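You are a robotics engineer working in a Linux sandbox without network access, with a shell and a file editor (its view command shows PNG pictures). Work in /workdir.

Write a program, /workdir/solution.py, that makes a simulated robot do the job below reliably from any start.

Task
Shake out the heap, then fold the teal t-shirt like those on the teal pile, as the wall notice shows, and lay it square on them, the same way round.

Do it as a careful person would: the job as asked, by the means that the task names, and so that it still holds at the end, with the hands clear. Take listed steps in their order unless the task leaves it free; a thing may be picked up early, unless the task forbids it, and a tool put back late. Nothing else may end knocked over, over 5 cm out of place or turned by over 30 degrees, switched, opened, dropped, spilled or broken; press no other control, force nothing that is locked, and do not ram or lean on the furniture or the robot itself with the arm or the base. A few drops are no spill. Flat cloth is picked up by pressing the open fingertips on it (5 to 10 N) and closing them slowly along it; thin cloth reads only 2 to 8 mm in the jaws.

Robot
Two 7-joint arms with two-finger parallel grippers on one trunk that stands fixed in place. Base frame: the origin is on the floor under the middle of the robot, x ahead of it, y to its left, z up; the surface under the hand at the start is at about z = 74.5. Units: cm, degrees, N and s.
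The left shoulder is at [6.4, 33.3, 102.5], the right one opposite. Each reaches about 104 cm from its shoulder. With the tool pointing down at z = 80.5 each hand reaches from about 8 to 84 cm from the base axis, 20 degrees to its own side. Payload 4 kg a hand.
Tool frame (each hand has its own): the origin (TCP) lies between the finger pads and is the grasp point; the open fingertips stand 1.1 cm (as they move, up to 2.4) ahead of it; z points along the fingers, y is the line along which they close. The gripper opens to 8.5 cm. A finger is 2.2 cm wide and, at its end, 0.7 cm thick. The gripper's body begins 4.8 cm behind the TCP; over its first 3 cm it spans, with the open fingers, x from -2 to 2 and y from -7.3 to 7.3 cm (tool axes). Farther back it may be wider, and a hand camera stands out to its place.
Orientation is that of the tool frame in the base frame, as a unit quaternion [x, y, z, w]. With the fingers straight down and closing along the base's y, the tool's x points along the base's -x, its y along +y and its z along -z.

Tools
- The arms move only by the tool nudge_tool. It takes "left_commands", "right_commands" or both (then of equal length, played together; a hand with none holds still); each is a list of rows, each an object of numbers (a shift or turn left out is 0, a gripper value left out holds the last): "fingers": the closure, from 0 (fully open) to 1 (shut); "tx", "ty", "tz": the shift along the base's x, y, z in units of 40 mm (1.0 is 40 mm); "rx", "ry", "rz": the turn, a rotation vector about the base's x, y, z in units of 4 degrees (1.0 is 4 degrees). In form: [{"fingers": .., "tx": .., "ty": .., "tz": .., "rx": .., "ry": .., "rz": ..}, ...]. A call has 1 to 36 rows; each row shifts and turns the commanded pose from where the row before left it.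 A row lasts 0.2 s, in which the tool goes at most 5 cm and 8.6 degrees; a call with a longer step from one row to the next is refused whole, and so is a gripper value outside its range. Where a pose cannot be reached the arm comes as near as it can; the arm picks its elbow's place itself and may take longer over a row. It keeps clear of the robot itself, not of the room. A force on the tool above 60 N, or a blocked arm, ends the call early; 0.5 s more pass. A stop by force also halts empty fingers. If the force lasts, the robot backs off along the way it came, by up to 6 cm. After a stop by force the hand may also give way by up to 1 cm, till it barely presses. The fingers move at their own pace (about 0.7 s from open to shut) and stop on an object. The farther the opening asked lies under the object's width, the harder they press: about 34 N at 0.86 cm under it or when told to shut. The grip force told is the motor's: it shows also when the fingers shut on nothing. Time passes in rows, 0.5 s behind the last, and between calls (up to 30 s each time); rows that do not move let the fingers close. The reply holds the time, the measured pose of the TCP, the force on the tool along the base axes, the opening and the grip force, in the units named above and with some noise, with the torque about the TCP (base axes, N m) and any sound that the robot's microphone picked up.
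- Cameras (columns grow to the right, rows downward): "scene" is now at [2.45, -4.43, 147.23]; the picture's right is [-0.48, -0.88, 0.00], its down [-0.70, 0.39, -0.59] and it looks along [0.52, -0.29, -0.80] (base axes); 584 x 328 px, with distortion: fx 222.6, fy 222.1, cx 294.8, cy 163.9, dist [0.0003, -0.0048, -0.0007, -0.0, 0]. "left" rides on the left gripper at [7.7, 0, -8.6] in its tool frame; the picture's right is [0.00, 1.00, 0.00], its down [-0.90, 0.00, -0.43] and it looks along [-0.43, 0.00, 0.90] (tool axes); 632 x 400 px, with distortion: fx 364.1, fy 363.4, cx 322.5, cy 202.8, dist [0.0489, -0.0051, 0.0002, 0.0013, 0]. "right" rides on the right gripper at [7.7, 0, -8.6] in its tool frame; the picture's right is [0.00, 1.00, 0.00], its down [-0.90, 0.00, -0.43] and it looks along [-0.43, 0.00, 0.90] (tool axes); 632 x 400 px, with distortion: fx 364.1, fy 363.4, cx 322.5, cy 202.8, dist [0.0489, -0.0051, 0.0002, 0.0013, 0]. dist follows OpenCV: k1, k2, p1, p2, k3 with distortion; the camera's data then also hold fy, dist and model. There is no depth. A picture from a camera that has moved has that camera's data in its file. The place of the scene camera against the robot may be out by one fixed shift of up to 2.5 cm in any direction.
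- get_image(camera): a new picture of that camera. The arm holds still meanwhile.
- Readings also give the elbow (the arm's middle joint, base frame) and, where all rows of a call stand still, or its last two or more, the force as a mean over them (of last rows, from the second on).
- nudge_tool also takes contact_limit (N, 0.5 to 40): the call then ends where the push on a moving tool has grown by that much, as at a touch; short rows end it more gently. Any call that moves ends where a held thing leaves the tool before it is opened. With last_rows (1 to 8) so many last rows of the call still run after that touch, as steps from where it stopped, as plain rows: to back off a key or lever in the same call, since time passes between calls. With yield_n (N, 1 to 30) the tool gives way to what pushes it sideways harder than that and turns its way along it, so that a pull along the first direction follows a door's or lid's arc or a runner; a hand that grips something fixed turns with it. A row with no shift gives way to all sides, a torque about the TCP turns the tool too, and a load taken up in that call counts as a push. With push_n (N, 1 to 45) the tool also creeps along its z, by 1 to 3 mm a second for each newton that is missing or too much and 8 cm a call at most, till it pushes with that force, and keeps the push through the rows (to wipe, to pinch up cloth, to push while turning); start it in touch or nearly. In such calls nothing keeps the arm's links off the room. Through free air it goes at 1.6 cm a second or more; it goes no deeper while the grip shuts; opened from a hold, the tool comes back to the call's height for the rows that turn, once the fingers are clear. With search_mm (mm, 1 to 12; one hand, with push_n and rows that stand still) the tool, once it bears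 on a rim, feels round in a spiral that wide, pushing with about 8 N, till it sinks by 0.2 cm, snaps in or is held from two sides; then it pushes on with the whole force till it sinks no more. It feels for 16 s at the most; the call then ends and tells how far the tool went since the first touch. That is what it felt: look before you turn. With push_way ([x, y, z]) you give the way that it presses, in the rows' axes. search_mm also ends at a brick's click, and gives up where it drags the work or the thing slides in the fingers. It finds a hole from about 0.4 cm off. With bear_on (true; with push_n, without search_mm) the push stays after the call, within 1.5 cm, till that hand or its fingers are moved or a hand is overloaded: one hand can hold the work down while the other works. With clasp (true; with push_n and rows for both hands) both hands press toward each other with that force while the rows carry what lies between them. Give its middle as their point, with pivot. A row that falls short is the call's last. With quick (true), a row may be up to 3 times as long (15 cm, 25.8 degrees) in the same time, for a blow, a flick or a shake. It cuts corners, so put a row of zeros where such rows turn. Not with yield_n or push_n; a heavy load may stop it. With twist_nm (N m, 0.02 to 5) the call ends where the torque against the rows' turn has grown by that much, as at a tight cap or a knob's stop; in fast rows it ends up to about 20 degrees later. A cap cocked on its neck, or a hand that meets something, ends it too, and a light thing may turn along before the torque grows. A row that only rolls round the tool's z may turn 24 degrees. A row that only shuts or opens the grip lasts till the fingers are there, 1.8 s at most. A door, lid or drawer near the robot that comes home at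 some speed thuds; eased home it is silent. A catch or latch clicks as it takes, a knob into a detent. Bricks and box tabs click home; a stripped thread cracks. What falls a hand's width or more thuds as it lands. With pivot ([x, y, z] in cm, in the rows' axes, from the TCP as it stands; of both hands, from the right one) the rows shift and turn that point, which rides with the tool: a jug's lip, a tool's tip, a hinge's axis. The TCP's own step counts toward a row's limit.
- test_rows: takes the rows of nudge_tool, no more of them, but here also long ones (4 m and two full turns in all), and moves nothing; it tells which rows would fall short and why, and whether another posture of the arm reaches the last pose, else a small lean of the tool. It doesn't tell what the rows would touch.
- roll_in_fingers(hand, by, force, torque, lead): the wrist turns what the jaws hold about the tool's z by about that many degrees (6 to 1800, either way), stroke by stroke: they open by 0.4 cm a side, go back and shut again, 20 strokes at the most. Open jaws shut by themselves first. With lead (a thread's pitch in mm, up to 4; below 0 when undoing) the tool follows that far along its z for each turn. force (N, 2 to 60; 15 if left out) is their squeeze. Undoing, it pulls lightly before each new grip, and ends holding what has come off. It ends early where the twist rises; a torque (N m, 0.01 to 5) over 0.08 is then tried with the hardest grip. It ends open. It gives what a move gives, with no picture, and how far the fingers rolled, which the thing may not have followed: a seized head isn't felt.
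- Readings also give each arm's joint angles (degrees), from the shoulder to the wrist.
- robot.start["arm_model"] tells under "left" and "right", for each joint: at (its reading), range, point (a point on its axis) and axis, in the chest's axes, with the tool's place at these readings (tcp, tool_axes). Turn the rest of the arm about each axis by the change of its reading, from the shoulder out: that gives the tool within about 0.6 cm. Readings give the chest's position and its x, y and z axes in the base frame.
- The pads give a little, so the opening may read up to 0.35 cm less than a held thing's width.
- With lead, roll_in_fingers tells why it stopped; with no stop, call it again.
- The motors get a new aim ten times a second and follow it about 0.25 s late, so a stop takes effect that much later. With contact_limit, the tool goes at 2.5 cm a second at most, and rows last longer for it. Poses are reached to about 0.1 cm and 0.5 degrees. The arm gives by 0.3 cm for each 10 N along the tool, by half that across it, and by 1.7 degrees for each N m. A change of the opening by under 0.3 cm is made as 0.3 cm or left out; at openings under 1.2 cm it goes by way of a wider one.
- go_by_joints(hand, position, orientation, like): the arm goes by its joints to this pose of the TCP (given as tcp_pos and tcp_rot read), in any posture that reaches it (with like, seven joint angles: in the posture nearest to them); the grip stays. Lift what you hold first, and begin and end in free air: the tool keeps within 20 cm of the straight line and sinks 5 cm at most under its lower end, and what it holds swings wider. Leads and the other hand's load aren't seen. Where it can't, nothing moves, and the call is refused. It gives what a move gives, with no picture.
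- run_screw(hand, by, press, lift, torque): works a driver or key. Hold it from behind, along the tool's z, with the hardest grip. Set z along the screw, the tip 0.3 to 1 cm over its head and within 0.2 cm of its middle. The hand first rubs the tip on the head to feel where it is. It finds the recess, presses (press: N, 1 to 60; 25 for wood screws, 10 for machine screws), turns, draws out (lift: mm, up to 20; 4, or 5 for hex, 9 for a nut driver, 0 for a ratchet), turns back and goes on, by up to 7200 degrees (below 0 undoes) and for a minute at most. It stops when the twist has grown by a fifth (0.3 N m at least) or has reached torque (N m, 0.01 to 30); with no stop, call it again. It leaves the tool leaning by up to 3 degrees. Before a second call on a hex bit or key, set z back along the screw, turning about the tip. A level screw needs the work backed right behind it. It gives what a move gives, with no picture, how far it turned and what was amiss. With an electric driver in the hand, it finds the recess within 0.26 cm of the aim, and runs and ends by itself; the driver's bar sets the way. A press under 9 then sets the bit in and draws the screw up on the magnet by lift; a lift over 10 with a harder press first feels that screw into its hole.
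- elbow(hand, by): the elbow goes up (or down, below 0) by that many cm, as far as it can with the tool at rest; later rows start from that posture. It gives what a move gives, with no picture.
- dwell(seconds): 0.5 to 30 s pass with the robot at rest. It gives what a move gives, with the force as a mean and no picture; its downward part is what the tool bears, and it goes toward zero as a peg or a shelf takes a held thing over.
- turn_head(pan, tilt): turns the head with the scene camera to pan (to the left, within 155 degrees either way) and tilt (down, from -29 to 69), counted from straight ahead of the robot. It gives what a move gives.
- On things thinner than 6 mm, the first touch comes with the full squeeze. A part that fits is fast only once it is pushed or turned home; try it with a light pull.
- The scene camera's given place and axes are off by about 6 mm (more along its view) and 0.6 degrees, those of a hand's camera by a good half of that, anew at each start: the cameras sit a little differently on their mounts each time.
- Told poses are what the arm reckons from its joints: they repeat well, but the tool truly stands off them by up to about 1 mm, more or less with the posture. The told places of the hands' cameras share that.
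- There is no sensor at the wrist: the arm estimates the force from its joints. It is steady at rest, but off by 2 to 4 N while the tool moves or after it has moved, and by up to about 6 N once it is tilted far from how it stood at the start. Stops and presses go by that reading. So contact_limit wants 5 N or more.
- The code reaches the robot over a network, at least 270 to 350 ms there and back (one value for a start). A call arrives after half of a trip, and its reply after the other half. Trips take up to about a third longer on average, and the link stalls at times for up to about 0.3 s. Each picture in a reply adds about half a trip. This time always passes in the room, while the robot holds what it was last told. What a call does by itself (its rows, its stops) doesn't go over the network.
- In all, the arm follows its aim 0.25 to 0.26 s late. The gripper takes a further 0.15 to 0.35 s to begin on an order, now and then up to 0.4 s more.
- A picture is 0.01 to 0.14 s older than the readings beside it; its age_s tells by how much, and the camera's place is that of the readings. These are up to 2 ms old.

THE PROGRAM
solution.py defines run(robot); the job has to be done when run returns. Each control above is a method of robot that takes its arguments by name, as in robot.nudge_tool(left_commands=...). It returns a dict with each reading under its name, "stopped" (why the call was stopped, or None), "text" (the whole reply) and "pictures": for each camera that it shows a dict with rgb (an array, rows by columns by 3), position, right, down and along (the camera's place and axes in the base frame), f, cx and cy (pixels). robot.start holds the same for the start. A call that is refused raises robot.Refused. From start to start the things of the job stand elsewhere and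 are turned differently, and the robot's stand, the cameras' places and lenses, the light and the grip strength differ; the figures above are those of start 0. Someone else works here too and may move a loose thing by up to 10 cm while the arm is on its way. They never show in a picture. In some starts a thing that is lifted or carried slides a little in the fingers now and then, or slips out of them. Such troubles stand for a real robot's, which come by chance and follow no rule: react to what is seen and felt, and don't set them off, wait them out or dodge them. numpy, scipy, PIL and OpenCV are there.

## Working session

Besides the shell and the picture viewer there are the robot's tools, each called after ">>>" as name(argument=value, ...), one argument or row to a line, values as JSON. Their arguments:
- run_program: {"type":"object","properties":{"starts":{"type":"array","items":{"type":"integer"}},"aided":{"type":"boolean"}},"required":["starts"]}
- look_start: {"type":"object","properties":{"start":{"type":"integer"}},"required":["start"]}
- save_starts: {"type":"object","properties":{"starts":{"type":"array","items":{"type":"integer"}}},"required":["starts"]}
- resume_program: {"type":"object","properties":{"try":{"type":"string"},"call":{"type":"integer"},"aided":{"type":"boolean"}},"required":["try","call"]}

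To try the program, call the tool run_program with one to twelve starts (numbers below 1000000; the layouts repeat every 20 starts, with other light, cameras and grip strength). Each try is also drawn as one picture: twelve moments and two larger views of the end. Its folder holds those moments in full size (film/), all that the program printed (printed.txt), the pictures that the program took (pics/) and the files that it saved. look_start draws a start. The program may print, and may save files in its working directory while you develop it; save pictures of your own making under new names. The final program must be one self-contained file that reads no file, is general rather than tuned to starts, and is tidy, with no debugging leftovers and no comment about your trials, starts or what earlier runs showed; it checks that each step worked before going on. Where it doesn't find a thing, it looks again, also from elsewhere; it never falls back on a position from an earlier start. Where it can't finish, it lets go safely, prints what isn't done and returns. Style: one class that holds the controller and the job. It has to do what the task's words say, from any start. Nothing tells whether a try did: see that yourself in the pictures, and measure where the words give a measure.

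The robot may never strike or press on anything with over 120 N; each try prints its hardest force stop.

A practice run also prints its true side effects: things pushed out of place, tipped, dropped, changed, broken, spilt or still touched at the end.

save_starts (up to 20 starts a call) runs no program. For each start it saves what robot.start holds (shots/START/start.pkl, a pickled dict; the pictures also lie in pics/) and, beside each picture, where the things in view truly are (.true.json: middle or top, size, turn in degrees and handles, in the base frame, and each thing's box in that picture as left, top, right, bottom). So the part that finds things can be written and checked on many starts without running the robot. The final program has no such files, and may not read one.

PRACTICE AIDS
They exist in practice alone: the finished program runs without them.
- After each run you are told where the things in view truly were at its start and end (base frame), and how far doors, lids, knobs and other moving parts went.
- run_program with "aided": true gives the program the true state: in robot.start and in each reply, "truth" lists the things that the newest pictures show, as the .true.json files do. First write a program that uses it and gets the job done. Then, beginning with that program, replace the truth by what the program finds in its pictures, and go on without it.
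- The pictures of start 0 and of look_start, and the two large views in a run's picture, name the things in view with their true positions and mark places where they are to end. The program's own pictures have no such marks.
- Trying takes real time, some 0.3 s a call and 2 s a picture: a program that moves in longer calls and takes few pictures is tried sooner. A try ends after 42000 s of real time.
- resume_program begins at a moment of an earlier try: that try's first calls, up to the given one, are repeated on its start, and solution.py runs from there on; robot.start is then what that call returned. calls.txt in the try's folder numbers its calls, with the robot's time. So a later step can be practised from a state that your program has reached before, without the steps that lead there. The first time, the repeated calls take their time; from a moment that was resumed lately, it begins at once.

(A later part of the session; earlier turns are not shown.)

View /workdir/dev/o.png

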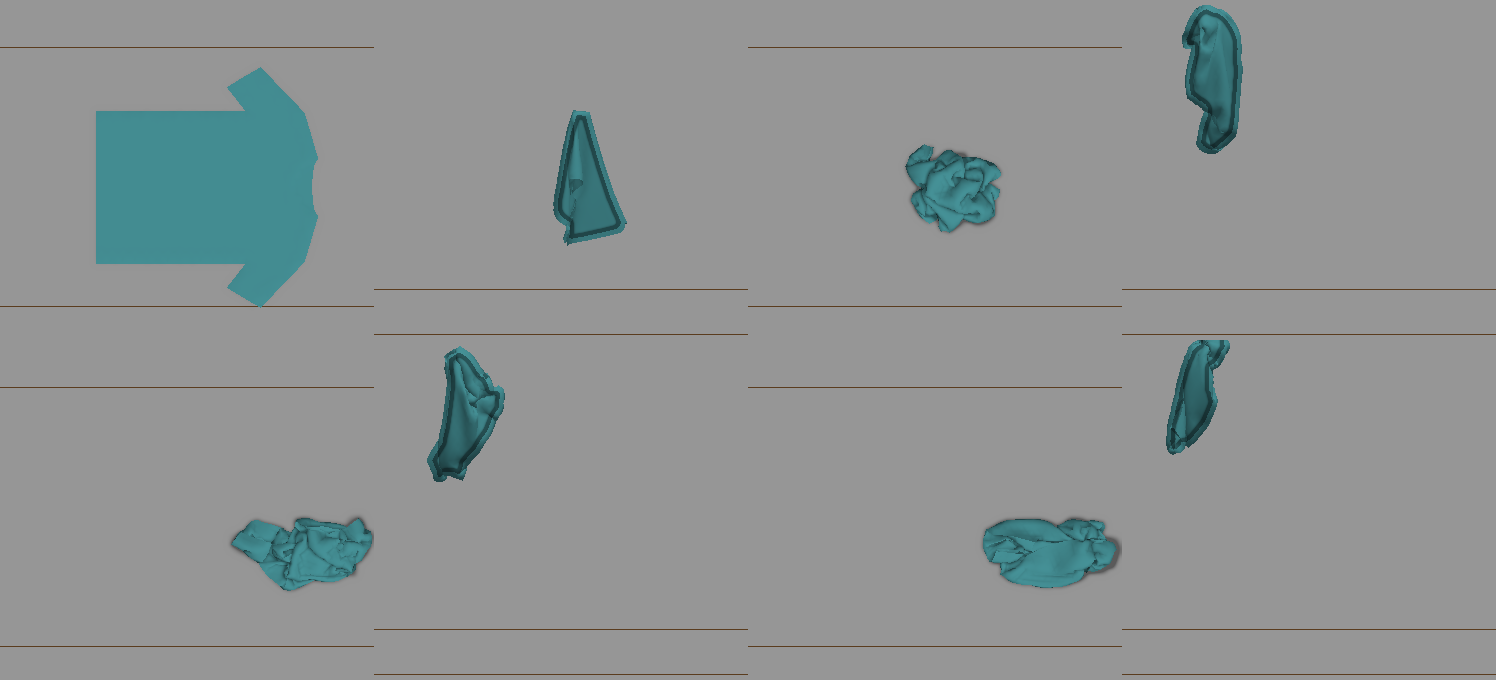

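```bash
cd /workdir; ls -la . dev runs; wc -l dev/*.py
```

```text
.:
total 36
drwxr-xr-x  7 agent agent 4096 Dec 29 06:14 .
drwxr-xr-x 22 root  root  4096 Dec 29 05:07 ..
drwxr-xr-x  3 agent agent 4096 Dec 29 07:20 dev
drwxr-xr-x  2 agent agent 4096 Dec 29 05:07 pics
drwxr-xr-x 17 agent agent 4096 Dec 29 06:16 runs
drwxr-xr-x 22 agent agent 4096 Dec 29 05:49 shots
-rw-r--r--  1 agent agent 2201 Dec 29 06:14 solution.py
drwxr-xr-x  3 agent agent 4096 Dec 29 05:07 start0

dev:
total 5580
drwxr-xr-x 3 agent agent    4096 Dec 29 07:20 .
drwxr-xr-x 7 agent agent    4096 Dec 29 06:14 ..
drwxr-xr-x 2 agent agent    4096 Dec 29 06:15 __pycache__
-rw-r--r-- 1 agent agent      16 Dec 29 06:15 batch.t0
-rw-r--r-- 1 agent agent   13906 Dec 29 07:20 cloth.py
-rw-r--r-- 1 agent agent    1246 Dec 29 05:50 geo.py
-rw-r--r-- 1 agent agent    6735 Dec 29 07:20 jit.py
-rw-r--r-- 1 agent agent    2059 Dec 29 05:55 kin.py
-rw-r--r-- 1 agent agent    7409 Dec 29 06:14 lib.py
-rw-r--r-- 1 agent agent 2804214 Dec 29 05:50 m0.png
-rw-r--r-- 1 agent agent 2723813 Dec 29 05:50 m1.png
-rw-r--r-- 1 agent agent    2355 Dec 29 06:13 mock.py
-rw-r--r-- 1 agent agent     791 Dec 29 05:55 mont.py
-rw-r--r-- 1 agent agent  107374 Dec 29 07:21 o.png
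-rw-r--r-- 1 agent agent    3760 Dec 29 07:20 render.py
-rw-r--r-- 1 agent agent    1000 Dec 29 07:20 t1.py

runs:
total 68
drwxr-xr-x 17 agent agent 4096 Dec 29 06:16 .
drwxr-xr-x  7 agent agent 4096 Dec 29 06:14 ..
drwxr-xr-x  3 agent agent 4096 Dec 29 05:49 002_start1
drwxr-xr-x  4 agent agent 4096 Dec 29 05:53 003_start0
drwxr-xr-x  4 agent agent 4096 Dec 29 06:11 004_start0
drwxr-xr-x  4 agent agent 4096 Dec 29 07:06 005_start0
drwxr-xr-x  4 agent agent 4096 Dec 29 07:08 005_start1
drwxr-xr-x  4 agent agent 4096 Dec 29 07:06 005_start10
drwxr-xr-x  4 agent agent 4096 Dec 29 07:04 005_start11
drwxr-xr-x  4 agent agent 4096 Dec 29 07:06 005_start2
drwxr-xr-x  4 agent agent 4096 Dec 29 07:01 005_start3
drwxr-xr-x  4 agent agent 4096 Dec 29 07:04 005_start4
drwxr-xr-x  4 agent agent 4096 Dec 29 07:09 005_start5
drwxr-xr-x  4 agent agent 4096 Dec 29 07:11 005_start6
drwxr-xr-x  4 agent agent 4096 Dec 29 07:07 005_start7
drwxr-xr-x  4 agent agent 4096 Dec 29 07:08 005_start8
drwxr-xr-x  4 agent agent 4096 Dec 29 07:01 005_start9
  186 dev/cloth.py
   22 dev/geo.py
  101 dev/jit.py
   37 dev/kin.py
  140 dev/lib.py
   35 dev/mock.py
   11 dev/mont.py
   42 dev/render.py
   13 dev/t1.py
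  587 total
```

```bash
cd /workdir/dev; cat jit.py cloth.py
```

```text
"""Tiny tracing JIT: straight-line 16-lane float kernels over numpy arrays (AVX-512)."""
import ctypes, mmap, struct, numpy as np
def evex(mm,pp,op,reg,vv,rm=None,mem=None,k=0,z=0,imm=None):
    R=reg>>3&1; R2=reg>>4&1; V2=vv>>4&1
    if mem is None: B=rm>>3&1; X=rm>>4&1; tail=bytes([0xC0|(reg&7)<<3|rm&7])
    else:
        base,idx,sc,disp,vs=mem; B=base>>3&1
        if idx is None: X=0; sib=4<<3|base&7
        else: X=idx>>3&1; sib=sc<<6|(idx&7)<<3|base&7
        if vs: V2=idx>>4&1
        tail=bytes([0x80|(reg&7)<<3|4,sib])+struct.pack('<i',disp)
    return bytes([0x62,(R^1)<<7|(X^1)<<6|(B^1)<<5|(R2^1)<<4|mm,(~vv&15)<<3|4|pp,z<<7|2<<5|(V2^1)<<3|k,op])+tail+(bytes([imm]) if imm is not None else b'')
BIN={'add':(1,0,0x58),'mul':(1,0,0x59),'sub':(1,0,0x5C),'min':(1,0,0x5D),'div':(1,0,0x5E),'max':(1,0,0x5F),'and':(1,0,0x54),'andn':(1,0,0x55),'or':(1,0,0x56),'imul':(2,1,0x40),'iadd':(1,1,0xFE),'shr':(2,1,0x45)}
UN={'sqrt':(1,0,0x51),'rsqrt':(2,1,0x4E),'rcp':(2,1,0x4C)}
CUR=None
class V:
    def __init__(s,op,args=(),data=None):
        s.op=op; s.args=[a if isinstance(a,V) else const(a) for a in args]; s.data=data
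        if op!='bc': CUR.ops.append(s)
    __add__=__radd__=lambda s,o:V('add',(s,o)); __mul__=__rmul__=lambda s,o:V('mul',(s,o))
    __sub__=lambda s,o:V('sub',(s,o)); __rsub__=lambda s,o:V('sub',(o,s)); __neg__=lambda s:V('sub',(0,s))
    __truediv__=lambda s,o:V('div',(s,o)); __rtruediv__=lambda s,o:V('div',(o,s))
    __lt__=lambda s,o:V('cmp',(s,o),1); __gt__=lambda s,o:V('cmp',(o,s),1)
    __and__=lambda s,o:V('and',(s,o)); __or__=lambda s,o:V('or',(s,o))
def addr(a): CUR.keep.append(a); return a.ctypes.data
def const(x): return V('bc',data=addr(np.array([x],np.float32)))
def iconst(x): return V('bc',data=addr(np.array([x&0xffffffff],np.uint32)))
def par(a,i): return V('bc',data=addr(a)+4*i)
def ld(a): return V('ld',data=addr(a)) if a.ndim==1 else [ld(r) for r in a]
def old(a): return V('old',data=addr(a)) if a.ndim==1 else [old(r) for r in a]
def st(a,v): V('st',(v,),addr(a)) if a.ndim==1 else [st(r,x) for r,x in zip(a,v)]
def gat(a,i): return V('gat',(i,),addr(a)) if a.ndim==1 else [gat(r,i) for r in a]
def sca(a,i,v,m=None): V('sca',(i,v)+(() if m is None else (m,)),addr(a)) if a.ndim==1 else [sca(r,i,x,m) for r,x in zip(a,v)]
def emit(m,arrs,vals): V('emit',[m]+list(vals),[addr(a) for a in arrs])
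def f1(op): return lambda a:V(op,(a,))
def f2(op): return lambda a,b:V(op,(a,b))
sqrt,rsqrt,rcp=f1('sqrt'),f1('rsqrt'),f1('rcp'); vmin,vmax,andn,imul,iadd,shr,ieq=map(f2,('min','max','andn','imul','iadd','shr','ieq'))
def sel(m,a,b): return (m&a)|andn(m,b)
def vabs(a): return a&iconst(0x7fffffff)
def clamp(a,l,h): return vmin(vmax(a,l),h)
def dot(a,b): return a[0]*b[0]+a[1]*b[1]+a[2]*b[2]
def sub(a,b): return [x-y for x,y in zip(a,b)]
def add(a,b): return [x+y for x,y in zip(a,b)]
def scl(a,s): return [x*s for x in a]
class Kernel:
    def __init__(s,fn,lo=None,hi=None,cap=1<<30):
        global CUR; CUR=s; s.ops=[]; s.keep=[]; fn()
        sp=np.zeros(16*600,np.uint32); sp[1]=0x9FC0; uses={}
        for i,o in enumerate(s.ops):
            for a in o.args: uses.setdefault(id(a),[]).append(i)
        reg={}; held={}; slot={}; free=list(range(31)); c=bytearray()
        rax=lambda p:b'\x48\xB8'+struct.pack('<Q',p)
        def get(lock):
            if free: return free.pop()
            r=max((r for r in held if r not in lock),key=lambda r:uses[id(held[r])][0]); v=held.pop(r); del reg[id(v)]
            if v.op!='bc' and id(v) not in slot:
                slot[id(v)]=64*(len(slot)+1); assert len(slot)<598; c.extend(evex(1,0,0x11,r,0,mem=(8,None,0,slot[id(v)],0)))
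            return r
        for i,o in enumerate(s.ops):
            A=[]
            for a in o.args:
                if id(a) not in reg:
                    r=get(A+[reg[id(b)] for b in o.args if id(b) in reg]); reg[id(a)]=r; held[r]=a
                    c+=rax(a.data)+evex(2,1,0x18,r,0,mem=(0,None,0,0,0)) if a.op=='bc' else evex(1,0,0x10,r,0,mem=(8,None,0,slot[id(a)],0))
                A.append(reg[id(a)])
            d=None if o.op in('st','sca','emit') else get(A); ones=b'\xC5\xFC\x46\xC8'
            if o.op in BIN: c+=evex(*BIN[o.op],d,A[0],A[1])
            elif o.op in UN: c+=evex(*UN[o.op],d,0,A[0])
            elif o.op=='cmp': c+=evex(1,0,0xC2,1,A[0],A[1],imm=o.data)+evex(2,2,0x38,d,0,1)
            elif o.op=='ieq': c+=evex(1,1,0x76,1,A[0],A[1])+evex(2,2,0x38,d,0,1)
            elif o.op=='ld': c+=rax(o.data)+evex(1,0,0x10,d,0,mem=(0,1,0,0,0))
            elif o.op=='old': c+=rax(o.data)+evex(2,1,0x18,d,0,mem=(0,10,0,0,0))
            elif o.op=='st': c+=rax(o.data)+evex(1,0,0x11,A[0],0,mem=(0,1,0,0,0))
            elif o.op=='gat': c+=rax(o.data)+ones+evex(1,0,0x57,d,d,d)+evex(2,1,0x92,d,0,mem=(0,A[0],2,0,1),k=1)
            elif o.op=='sca': c+=rax(o.data)+(ones if len(A)==2 else evex(2,2,0x39,1,0,A[2]))+evex(2,1,0xA2,A[1],0,mem=(0,A[0],2,0,1),k=1)
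            elif o.op=='emit':
                c+=evex(2,2,0x39,1,0,A[0])
                for p,r in zip(o.data,A[1:]): c+=evex(2,1,0x8A,r,0,31,k=1,z=1)+rax(p)+evex(1,0,0x11,31,0,mem=(0,9,0,0,0))
                c+=b'\xC5\xF8\x93\xC1\xF3\x0F\xB8\xC0\x4D\x8D\x0C\x81'+rax(4*cap)+b'\x49\x39\xC1\x4C\x0F\x47\xC8'
            else: raise ValueError(o.op)
            for a in o.args:
                u=uses[id(a)]; u.pop(0)
                if not u: r=reg.pop(id(a)); del held[r]; free.append(r)
            if d is not None:
                if id(o) in uses: reg[id(o)]=d; held[d]=o
                else: free.append(d)
        jb=lambda n:b'\x0F\x82'+struct.pack('<i',-n-6)
        c+=b'\x48\x83\xC1\x40\x48\x39\xF1'; c+=jb(len(c))
        if lo is None: c=b'\x31\xC9\x48\x89\xFE'+c
        else:
            c=rax(addr(lo))+b'\x42\x8B\x0C\x10'+rax(addr(hi))+b'\x42\x8B\x34\x10'+c+b'\x49\x83\xC2\x04\x49\x39\xFA'; c+=jb(len(c))
        c=b'\x49\xB8'+struct.pack('<Q',addr(sp))+b'\x41\x0F\xAE\x18\x41\x0F\xAE\x50\x04\x45\x31\xC9\x45\x31\xD2\x48\xC1\xE7\x02'+c+b'\x41\x0F\xAE\x10\x4C\x89\xC8\x48\xC1\xE8\x02\xC5\xF8\x77\xC3'
        s.m=mmap.mmap(-1,len(c)+64,prot=7); s.m.write(bytes(c)); s.ops=None
        s.f=ctypes.CFUNCTYPE(ctypes.c_long,ctypes.c_long)(ctypes.addressof(ctypes.c_char.from_buffer(s.m)))
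if __name__=='__main__':
    a=np.random.rand(3,64).astype('f4'); i=np.random.permutation(64).astype('i4'); o=np.zeros((3,96),'f4')
    def f():
        x=ld(a); y=gat(a,ld(i)); L=[x[0]*float(k) for k in range(50)]; t=sum(L[::-1])
        st(o[0],sel(x[0]<.5,sqrt(dot(x,y)),t)); sca(o[1],ld(i),x[1]); emit(x[2]>.5,[o[2]],[x[2]])
    k=Kernel(f); n=k.f(64)
    print(np.allclose(o[0,:64],np.where(a[0]<.5,np.sqrt((a*a[:,i]).sum(0)),a[0]*1225)),np.allclose(o[1,i],a[1]),np.allclose(o[2,:n],a[2][a[2]>.5]))
"""My own rough two-layer t-shirt simulator (table frame, z from the table top)."""
import numpy as np, scipy.sparse as sp, cv2
from scipy.spatial import Delaunay, cKDTree
from jit import *
F=np.float32; I=np.int32
HALF=dict(hem=(22.5,0),pit=(22.5,44),cuff=(29.5,38.5),tip=(35.5,48.5),sh=(22,61.5),neck=(8.5,65.5))
def seg(a,b,h):
    n=max(1,round(np.hypot(*np.subtract(b,a))/h)); return list(np.linspace(a,b,n+1)[:-1])
def mesh(h,H=HALF):
    P=[];T=[];side=[];ids={}
    for f in (0,1):
        drop=(1.8,8.0)[f]; a=np.linspace(0,np.pi/2,200); arc=np.c_[H['neck'][0]*np.cos(a),H['neck'][1]-drop*np.sin(a)]
        s=np.r_[0,np.cumsum(np.hypot(*np.diff(arc,axis=0).T))]; t=np.linspace(0,s[-1],round(s[-1]/h)+1); arc=np.c_[np.interp(t,s,arc[:,0]),np.interp(t,s,arc[:,1])]; arc[-1,0]=0
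        O=[];S=[]
        for a,b,sewn in (((0,0),H['hem'],0),(H['hem'],H['pit'],1),(H['pit'],H['cuff'],1),(H['cuff'],H['tip'],0),(H['tip'],H['sh'],1),(H['sh'],H['neck'],1)):
            q=seg(a,b,h); O+=q; S+=[sewn or (k==0 and a!=(0,0)) for k in range(len(q))]
        O+=list(arc); S+=[1]+[0]*(len(arc)-1); O=np.array(O); O=np.r_[O,O[-2:0:-1]*[-1,1]]; S=S+S[-2:0:-1]
        gx,gy=np.meshgrid(np.arange(-40,40)*h,np.arange(0,90)*h*.866); gx=gx+(np.arange(90)%2)[:,None]*h/2
        G=np.c_[gx.ravel(),gy.ravel()]+f*np.array([.5*h,.29*h])+np.random.default_rng(f).normal(0,.04*h,(gx.size,2)); c=O.astype(F)
        G=np.array([g for g in G if abs(g[0])<40 and g[1]<70 and cv2.pointPolygonTest(c,(float(g[0]),float(g[1])),True)>.55*h])
        Q=np.r_[O,G]
        for it in range(4):
            t=Delaunay(Q).simplices; t=t[[cv2.pointPolygonTest(c,tuple(map(float,m)),True)>.05 for m in Q[t].mean(1)]]
            if it<3:
                acc=np.zeros_like(Q); np.add.at(acc,t.ravel(),np.repeat(Q[t].mean(1),3,0)); n=np.bincount(t.ravel(),minlength=len(Q)); Q[len(O):]=(acc/np.maximum(n,1)[:,None])[len(O):]
        m=[]
        for k,q in enumerate(Q):
            key=tuple(q.round(3)) if k<len(O) and S[k] else (f,k)+(0,)
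            if key not in ids: ids[key]=len(P); P.append([*q,0 if len(key)==2 else 2*f-1])
            m.append(ids[key])
        t=np.array(m)[t]; T.append(t if f else t[:,::-1]); side+=[f]*len(t)
    return np.array(P),np.vstack(T),np.array(side)
def batches(C,dummy,rng):
    todo=list(rng.permutation(len(C))); out=[]
    while todo:
        used=set(); b=[]; k=0
        while len(b)<16 and k<min(len(todo),200):
            if used.isdisjoint(C[todo[k]]): used.update(C[todo[k]]); b.append(todo.pop(k))
            else: k+=1
        out+=b+[-1]*(16-len(b))
    return np.array(out)
class Cloth:
    def __init__(s,h=1.9,Lb=1.3,mu_t=.5,mu_c=.4,th=.2,dt=6e-4,drag=1.0,H=HALF):
        rng=np.random.default_rng(0); s.h=h; s.dt=dt; s.th=th; s.H=H
        s.M,s.T,s.side=mesh(h,H); M,T=s.M,s.T; s.n=n=len(M); s.N=N=(n+4+15)//16*16
        s.x,s.xp,s.v,s.f,s.nrm=(np.zeros((3,N),F) for _ in range(5)); s.w=np.zeros(N,F); s.w[:n]=1
        s.x[:,n:]=np.array([[0],[80],[400]])+np.arange(N-n)*3
        em={}
        for k,t in enumerate(T):
            for a in range(3): em.setdefault(tuple(sorted((t[a],t[(a+1)%3]))),[]).append((t[(a+2)%3],s.side[k]))
        s.E=E=np.array(list(em)); Hg=np.array([[*e,o[0][0],o[1][0]] for e,o in em.items() if len(o)==2 and o[0][1]==o[1][1]])
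        A=sp.coo_matrix((np.ones(2*len(E)),(E.ravel(),E[:,::-1].ravel())),(n,n)).tocsr(); s.avg=(sp.diags(1/np.asarray(A.sum(1)).ravel())@A).astype(F)
        P=M[:,:2]; L=np.linalg.norm(P[E[:,0]]-P[E[:,1]],axis=1); s.L=L
        cr=lambda a,b:a[:,0]*b[:,1]-a[:,1]*b[:,0]
        area=np.abs(cr(P[T[:,1]]-P[T[:,0]],P[T[:,2]]-P[T[:,0]])).sum()/2/n
        e=P[Hg[:,1]]-P[Hg[:,0]]; le=np.linalg.norm(e,axis=1); W=np.zeros((len(Hg),4)); hs=0
        for k in (2,3):
            d=P[Hg[:,k]]-P[Hg[:,0]]; hk=np.abs(cr(e,d))/le; t=(d*e).sum(1)/le**2; W[:,k]=1/hk; W[:,0]-=(1-t)/hk; W[:,1]-=t/hk; hs=hs+hk
        Kb=981*Lb**3/area*le/(hs/2)
        o=batches(E,n,rng); ei=np.where(o[:,None]<0,[n,n+1],E[o]).T.astype(I).copy(); eL=np.where(o<0,3,L[o]).astype(F); s.ne=len(o)
        o=batches(Hg,n,rng); hi=np.where(o[:,None]<0,n+np.arange(4),Hg[o]).T.astype(I).copy(); hW=np.where(o[:,None]<0,0,W[o]).T.astype(F).copy(); hK=Kb[o].astype(F); s.nh=len(o)
        x,xp,v,f,w=s.x,s.xp,s.v,s.f,s.w; s.p=p=np.zeros(16,F); s.pi=pi=np.zeros(4,I); s.set_pile(66,76,0)
        def integrate():
            X=ld(x); U=ld(v); Nn=ld(s.nrm); Fo=ld(f); Wv=ld(w); vn=dot(U,Nn); k=vn*(vabs(vn)*(.03*drag)+1.0*drag); st(xp,X)
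            a=[Fo[j]-Nn[j]*k-U[j]*(.5*drag) for j in range(3)]; a[2]=a[2]-981
            st(x,[X[j]+(U[j]+a[j]*Wv*dt)*dt for j in range(3)])
        def stretch():
            a,b=ld(ei); A,B=gat(x,a),gat(x,b); wa,wb=gat(w,a),gat(w,b); d=sub(B,A); l=sqrt(dot(d,d)+1e-8); C=l-ld(eL)
            C=sel(C<0,C*.02,C*.7)/(l*(wa+wb+1e-6)); sca(x,a,add(A,scl(d,C*wa))); sca(x,b,sub(B,scl(d,C*wb)))
        def bend():
            ii=ld(hi); Wk=ld(hW); C=None; X0=gat(x,ii[0])
            for k in (1,2,3): t=scl(sub(gat(x,ii[k]),X0),Wk[k]); C=t if C is None else add(C,t)
            C=scl(C,ld(hK)*(vmin(dot(C,C),4)*.2+1))
            for k in range(4): sca(f,ii[k],sub(gat(f,ii[k]),scl(C,Wk[k])))
        def world():
            X=ld(x); Xp=ld(xp); Wv=ld(w)
            def push(X,dist,nv,mu):
                pen=vmax(th/2-dist,0)*Wv; X=add(X,scl(nv,pen)); d=sub(X,Xp); t=sub(d,scl(nv,dot(d,nv)))
                return sub(X,scl(t,vmin(pen*mu*rsqrt(dot(t,t)+1e-16),1)))
            c,sn=par(p,4),par(p,5); a=X[0]-par(p,2); b=X[1]-par(p,3); lx=a*c+b*sn; ly=b*c-a*sn
            dx=lx-clamp(lx,-13.1,13.1); dy=ly-clamp(ly,-17.4,17.4); q=[dx*c-dy*sn,dx*sn+dy*c,vmax(X[2]-2.7,0)+1e-5]; l=sqrt(dot(q,q))
            X=push(X,l-1.2,scl(q,1/l),mu_c*1.2)
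            q=[X[0]*0,vmin(X[1]-46,0),X[2]-clamp(X[2],-2.5,-1)+1e-6]; l=sqrt(dot(q,q)); X=push(X,l-1,scl(q,1/l),mu_t)
            X=[vmax(X[0],-68),vmin(X[1],121.5),vmax(X[2],-74.4)]; st(x,X); st(v,scl(sub(X,Xp),1/dt))
        s.kint,s.kstr,s.kbend,s.kworld=(Kernel(k) for k in (integrate,stretch,bend,world))
        s.lists=[]; CAP=600000; AC=80000; s.iota=np.arange(AC,dtype=I); s.perm=np.zeros(AC,I); HB=19
        s.Tt=T.T.astype(I).copy(); s.Et=E.T.astype(I).copy(); s.cand=cand=np.zeros((2,CAP+32),I); act=np.zeros((2,AC+32),I); s.act=act
        s.stamp=0
        for kind in 'te':
            nb=len(T) if kind=='t' else len(E); na=n if kind=='t' else nb
            B=np.zeros((7,nb+32),F); B[:3,nb:]=1e5; Bi=np.zeros(nb+32,I); A=np.zeros((7,na),F); Ai=np.zeros(na,I); lo=np.zeros(na,I); hi_=np.zeros(na,I)
            ci=np.zeros((4,AC),I); cw=np.zeros((4,AC),F); cm=np.zeros((4,AC),F); cn=np.zeros((3,AC),F); cr0=np.zeros((3,AC),F); cth=np.zeros(AC,F); ck=np.zeros(AC,I); cs=np.zeros(AC,I)
            hk=np.zeros(1<<HB,I); hv=np.zeros((6,1<<HB),F)
            def broad():
                a=old(A); b=ld(B); d=sub(a[:3],b[:3]); u=sub(a[3:6],b[3:6]); u2=dot(u,u)+1e-6; r=a[6]+b[6]+u2*rsqrt(u2)*par(p,0)
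                emit(dot(d,d)<r*r,cand,[old(Ai),ld(Bi)])
            def geom(a,b):
                if kind=='t':
                    ii=[a]+gat(s.Tt,b); X=[gat(x,i) for i in ii]; e1=sub(X[2],X[1]); e2=sub(X[3],X[1]); q=sub(X[0],X[1])
                    a11,a12,a22,b1,b2=dot(e1,e1)+1e-6,dot(e1,e2),dot(e2,e2)+1e-6,dot(q,e1),dot(q,e2); det=1/(a11*a22-a12*a12+1e-7)
                    s_=(b1*a22-b2*a12)*det; t_=(b2*a11-b1*a12)*det; inner=(s_>0)&(t_>0)&(s_+t_<1)
                    s1=clamp(b1/a11,0,1); t2=clamp(b2/a22,0,1); t3=clamp((b2-b1+a11-a12)/(a11+a22-2*a12),0,1); s3=1-t3
                    d1=s1*(s1*a11-2*b1); d2=t2*(t2*a22-2*b2); d3=s3*(s3*a11+2*t3*a12-2*b1)+t3*(t3*a22-2*b2)
                    m=d1<d2; sb=m&s1; tb=andn(m,t2); m=d3<vmin(d1,d2); s_=sel(inner,s_,sel(m,s3,sb)); t_=sel(inner,t_,sel(m,t3,tb))
                    Wk=[const(1),s_+t_-1,-s_,-t_]; r=sub(q,add(scl(e1,s_),scl(e2,t_))); bad=ieq(a,ii[1])|ieq(a,ii[2])|ieq(a,ii[3])
                else:
                    ii=gat(s.Et,a)+gat(s.Et,b); X=[gat(x,i) for i in ii]; e1=sub(X[1],X[0]); e2=sub(X[3],X[2]); q=sub(X[0],X[2])
                    a11,a12,a22,b1,b2=dot(e1,e1)+1e-6,dot(e1,e2),dot(e2,e2)+1e-6,dot(q,e1),dot(q,e2)
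                    s_=clamp((a12*b2-b1*a22)/(a11*a22-a12*a12+1e-5),0,1); t_=clamp((a12*s_+b2)/a22,0,1); s_=clamp((a12*t_-b1)/a11,0,1)
                    inner=(s_>0)&(s_<1)&(t_>0)&(t_<1); Wk=[1-s_,s_,t_-1,-t_]; r=sub(add(q,scl(e1,s_)),scl(e2,t_))
                    bad=ieq(ii[0],ii[2])|ieq(ii[0],ii[3])|ieq(ii[1],ii[2])|ieq(ii[1],ii[3])
                return ii,Wk,r,inner,bad,s_,t_
            def mix(arr,ii,Wk):
                X0=gat(arr,ii[0]); r=None
                for k in (1,2,3): t=scl(sub(gat(arr,ii[k]),X0),Wk[k]); r=t if r is None else add(r,t)
                return r
            def narrow():
                a,b=ld(cand); ii,Wk,r,inner,bad,s_,t_=geom(a,b); l=sqrt(dot(r,r)+1e-12); u=mix(v,ii,Wk)
                ok=l+vmin(dot(u,r)/l,0)*par(p,0)*1.3<th+.05
                if kind=='e': ok=ok&(inner|(l<th*.6))
                else: ok=ok&(inner|(l<th*1.6))
                emit(andn(bad,ok),act,[a,b])
            def setup():
                a,b=gat(act,ld(s.perm)); ii,Wk,r,inner,bad,s_,t_=geom(a,b); l=sqrt(dot(r,r)+1e-12); nv=scl(r,1/l)
                key=iadd(imul(a,iconst(16384)),b) if kind=='t' else iadd(imul(iadd(a,b),iconst(16411)),imul(a,b))
                sl=shr(imul(key,iconst(2654435761)),iconst(32-HB)); seen=ieq(gat(hk,sl),iadd(key,par(pi,0))); o=gat(hv,sl)
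                sg=1 if kind=='t' else sel(a<b,const(1),const(-1))
                if kind=='e': sg=sel(iadd(a,iconst(1<<29))<iadd(b,iconst(1<<29)),const(1),const(-1)); o=scl(o,sg)
                flip=seen&inner&(dot(nv,o[:3])<-.5); sgn=sel(flip,const(-1),const(1)); nv=scl(nv,sgn)
                st(ci,ii); st(cw,Wk); m=[Wk[k]*gat(w,ii[k]) for k in range(4)]; den=1/(m[0]*Wk[0]+m[1]*Wk[1]+m[2]*Wk[2]+m[3]*Wk[3]+.05)
                st(cm,scl(m,den)); st(cn,nv); st(cr0,[r[j]-(seen&o[3+j]) for j in range(3)]); st(cth,vmin(l*sgn+.05,th)); st(ck,key); st(cs,sl); st(sgs,sg if kind=='e' else const(1))
            sgs=np.zeros(AC,F)
            def solve():
                ii=ld(ci); Wk=ld(cw); X=[gat(x,i) for i in ii]; r=None
                for k in (1,2,3): t=scl(sub(X[k],X[0]),Wk[k]); r=t if r is None else add(r,t)
                nv=ld(cn); lam=vmax(ld(cth)-dot(r,nv),0); d=sub(r,ld(cr0)); t=sub(d,scl(nv,dot(d,nv)))
                dl=sub(scl(nv,lam),scl(t,vmin(lam*mu_c*rsqrt(dot(t,t)+1e-16),1))); st(cr0,add(r,dl)); m=ld(cm); on=lam>0
                for k in range(4): sca(x,ii[k],add(X[k],scl(dl,m[k])),on)
            def save():
                r=mix(x,ld(ci),ld(cw)); sl=ld(cs); sca(hk,sl,iadd(ld(ck),par(pi,1))); sca(hv,sl,scl(ld(cn)+sub(r,ld(cr0)),ld(sgs)))
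            s.lists.append(dict(kind=kind,A=A,Ai=Ai,B=B,Bi=Bi,lo=lo,hi=hi_,nb=nb,n=0,broad=Kernel(broad,lo,hi_,CAP),narrow=Kernel(narrow,cap=AC-32),setup=Kernel(setup),solve=Kernel(solve),save=Kernel(save)))
        s.t=0; s.still=0
        s.VT=sp.coo_matrix((np.ones(T.size,F),(T.ravel(),np.repeat(np.arange(len(T)),3))),(n,len(T))).tocsr(); s.count=0
    def set_pile(s,u,v,deg): s.pile=(u,v,deg); s.p[2:6]=u,v,np.cos(np.radians(deg)),np.sin(np.radians(deg))
    @property
    def X(s): return s.x[:,:s.n].T
    def flat(s,u,v,deg,face_up=False):
        a=np.radians(deg-90); sg=1 if face_up else -1; px=s.M[:,0]*sg; py=s.M[:,1]-32
        s.x[:,:s.n]=u+px*np.cos(a)-py*np.sin(a),v+px*np.sin(a)+py*np.cos(a),s.th*1.1+sg*s.M[:,2]*s.th*.55; s.v[:]=0; s.still=0
    def near(s,px,py): return int(np.argmin(np.hypot(s.M[:,0]-px,s.M[:,1]-py)))
    def contacts(s,T):
        s.p[0]=T; s.stamp+=1; s.pi[:2]=(s.stamp-1)*7%1000003,s.stamp*7%1000003; n=s.n
        xv=np.concatenate([s.x[:,:n],s.v[:,:n]]); ax=int(np.argmax(xv[:3].std(1))); vm=min(1.,2*T*float(np.abs(xv[3+ax]-xv[3+ax].mean()).max()))
        for L in s.lists:
            if L['kind']=='t':
                q=[xv.take(i,1) for i in s.Tt]; c=(q[0]+q[1]+q[2])*F(1/3); r=np.sqrt(np.max([((k[:3]-c[:3])**2).sum(0) for k in q],0))
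                if s.count%4==0:
                    a,b=q[1][:3]-q[0][:3],q[2][:3]-q[0][:3]; nn=s.VT@np.stack([a[1]*b[2]-a[2]*b[1],a[2]*b[0]-a[0]*b[2],a[0]*b[1]-a[1]*b[0]],1); s.nrm[:,:n]=(nn/(np.linalg.norm(nn,axis=1)[:,None]+.3)).T
            else:
                q=[xv.take(i,1) for i in s.Et]; c=(q[0]+q[1])*F(.5); r=np.sqrt(((q[0][:3]-c[:3])**2).sum(0))
            o=np.argsort(c[ax]); nb=L['nb']; B=L['B']; B[:6,:nb]=c.take(o,1); B[6,:nb]=r[o]; L['Bi'][:nb]=o; key=B[ax,:nb]; R=s.h*.75
            if L['kind']=='t':
                o=np.argsort(xv[ax]); L['A'][:6]=xv.take(o,1); L['A'][6]=s.th*.6; L['Ai'][:]=o; k=L['A'][ax]
                L['lo'][:]=4*np.searchsorted(key,k-R-vm); L['hi'][:]=4*np.searchsorted(key,k+R+vm)
            else:
                L['A'][:]=B[:,:nb]; L['A'][6]+=s.th*.2; L['Ai'][:]=o; L['lo'][:]=4*(s.iota[:nb]+1); L['hi'][:]=4*np.searchsorted(key,key+1.2*s.h+vm)
            m=L['broad'].f(len(L['Ai'])); L['m']=m; s.cand[:,m:m+16]=0 if L['kind']=='e' else [[s.T[0,0]],[0]]
            m=L['narrow'].f(m) if m else 0; nbt=(m+15)//16; L['n']=16*nbt
            if m:
                s.perm[:16*nbt]=np.minimum(s.iota[:nbt,None]+s.iota[:16]*nbt,m-1).ravel(); L['setup'].f(16*nbt)
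    def plan(s):
        vm=float(np.sqrt(((s.v[:,:s.n]**2).sum(0)).max())); s.vmax=vm
        return int(np.clip(.6/(vm+1)/s.dt/4,1,4))*4
    def step(s,k):
        s.contacts(k*s.dt); s.count+=1; sol=[(L['solve'].f,L['n']) for L in s.lists if L['n']]; N=s.N
        for i in range(k):
            if i%4==0: s.f[:]=0; s.kbend.f(s.nh)
            s.kint.f(N); s.kstr.f(s.ne)
            for f,m in sol: f(m)
            s.kworld.f(N)
        for L in s.lists:
            if L['n']: L['save'].f(L['n'])
        V=s.v[:,:s.n]; V+=((s.avg@V.T).T-V)*(s.w[:s.n]*F(25*k*s.dt)); s.t+=k*s.dt
    def run(s,T):
        t=s.t+T
        while s.t<t: s.step(s.plan())
```

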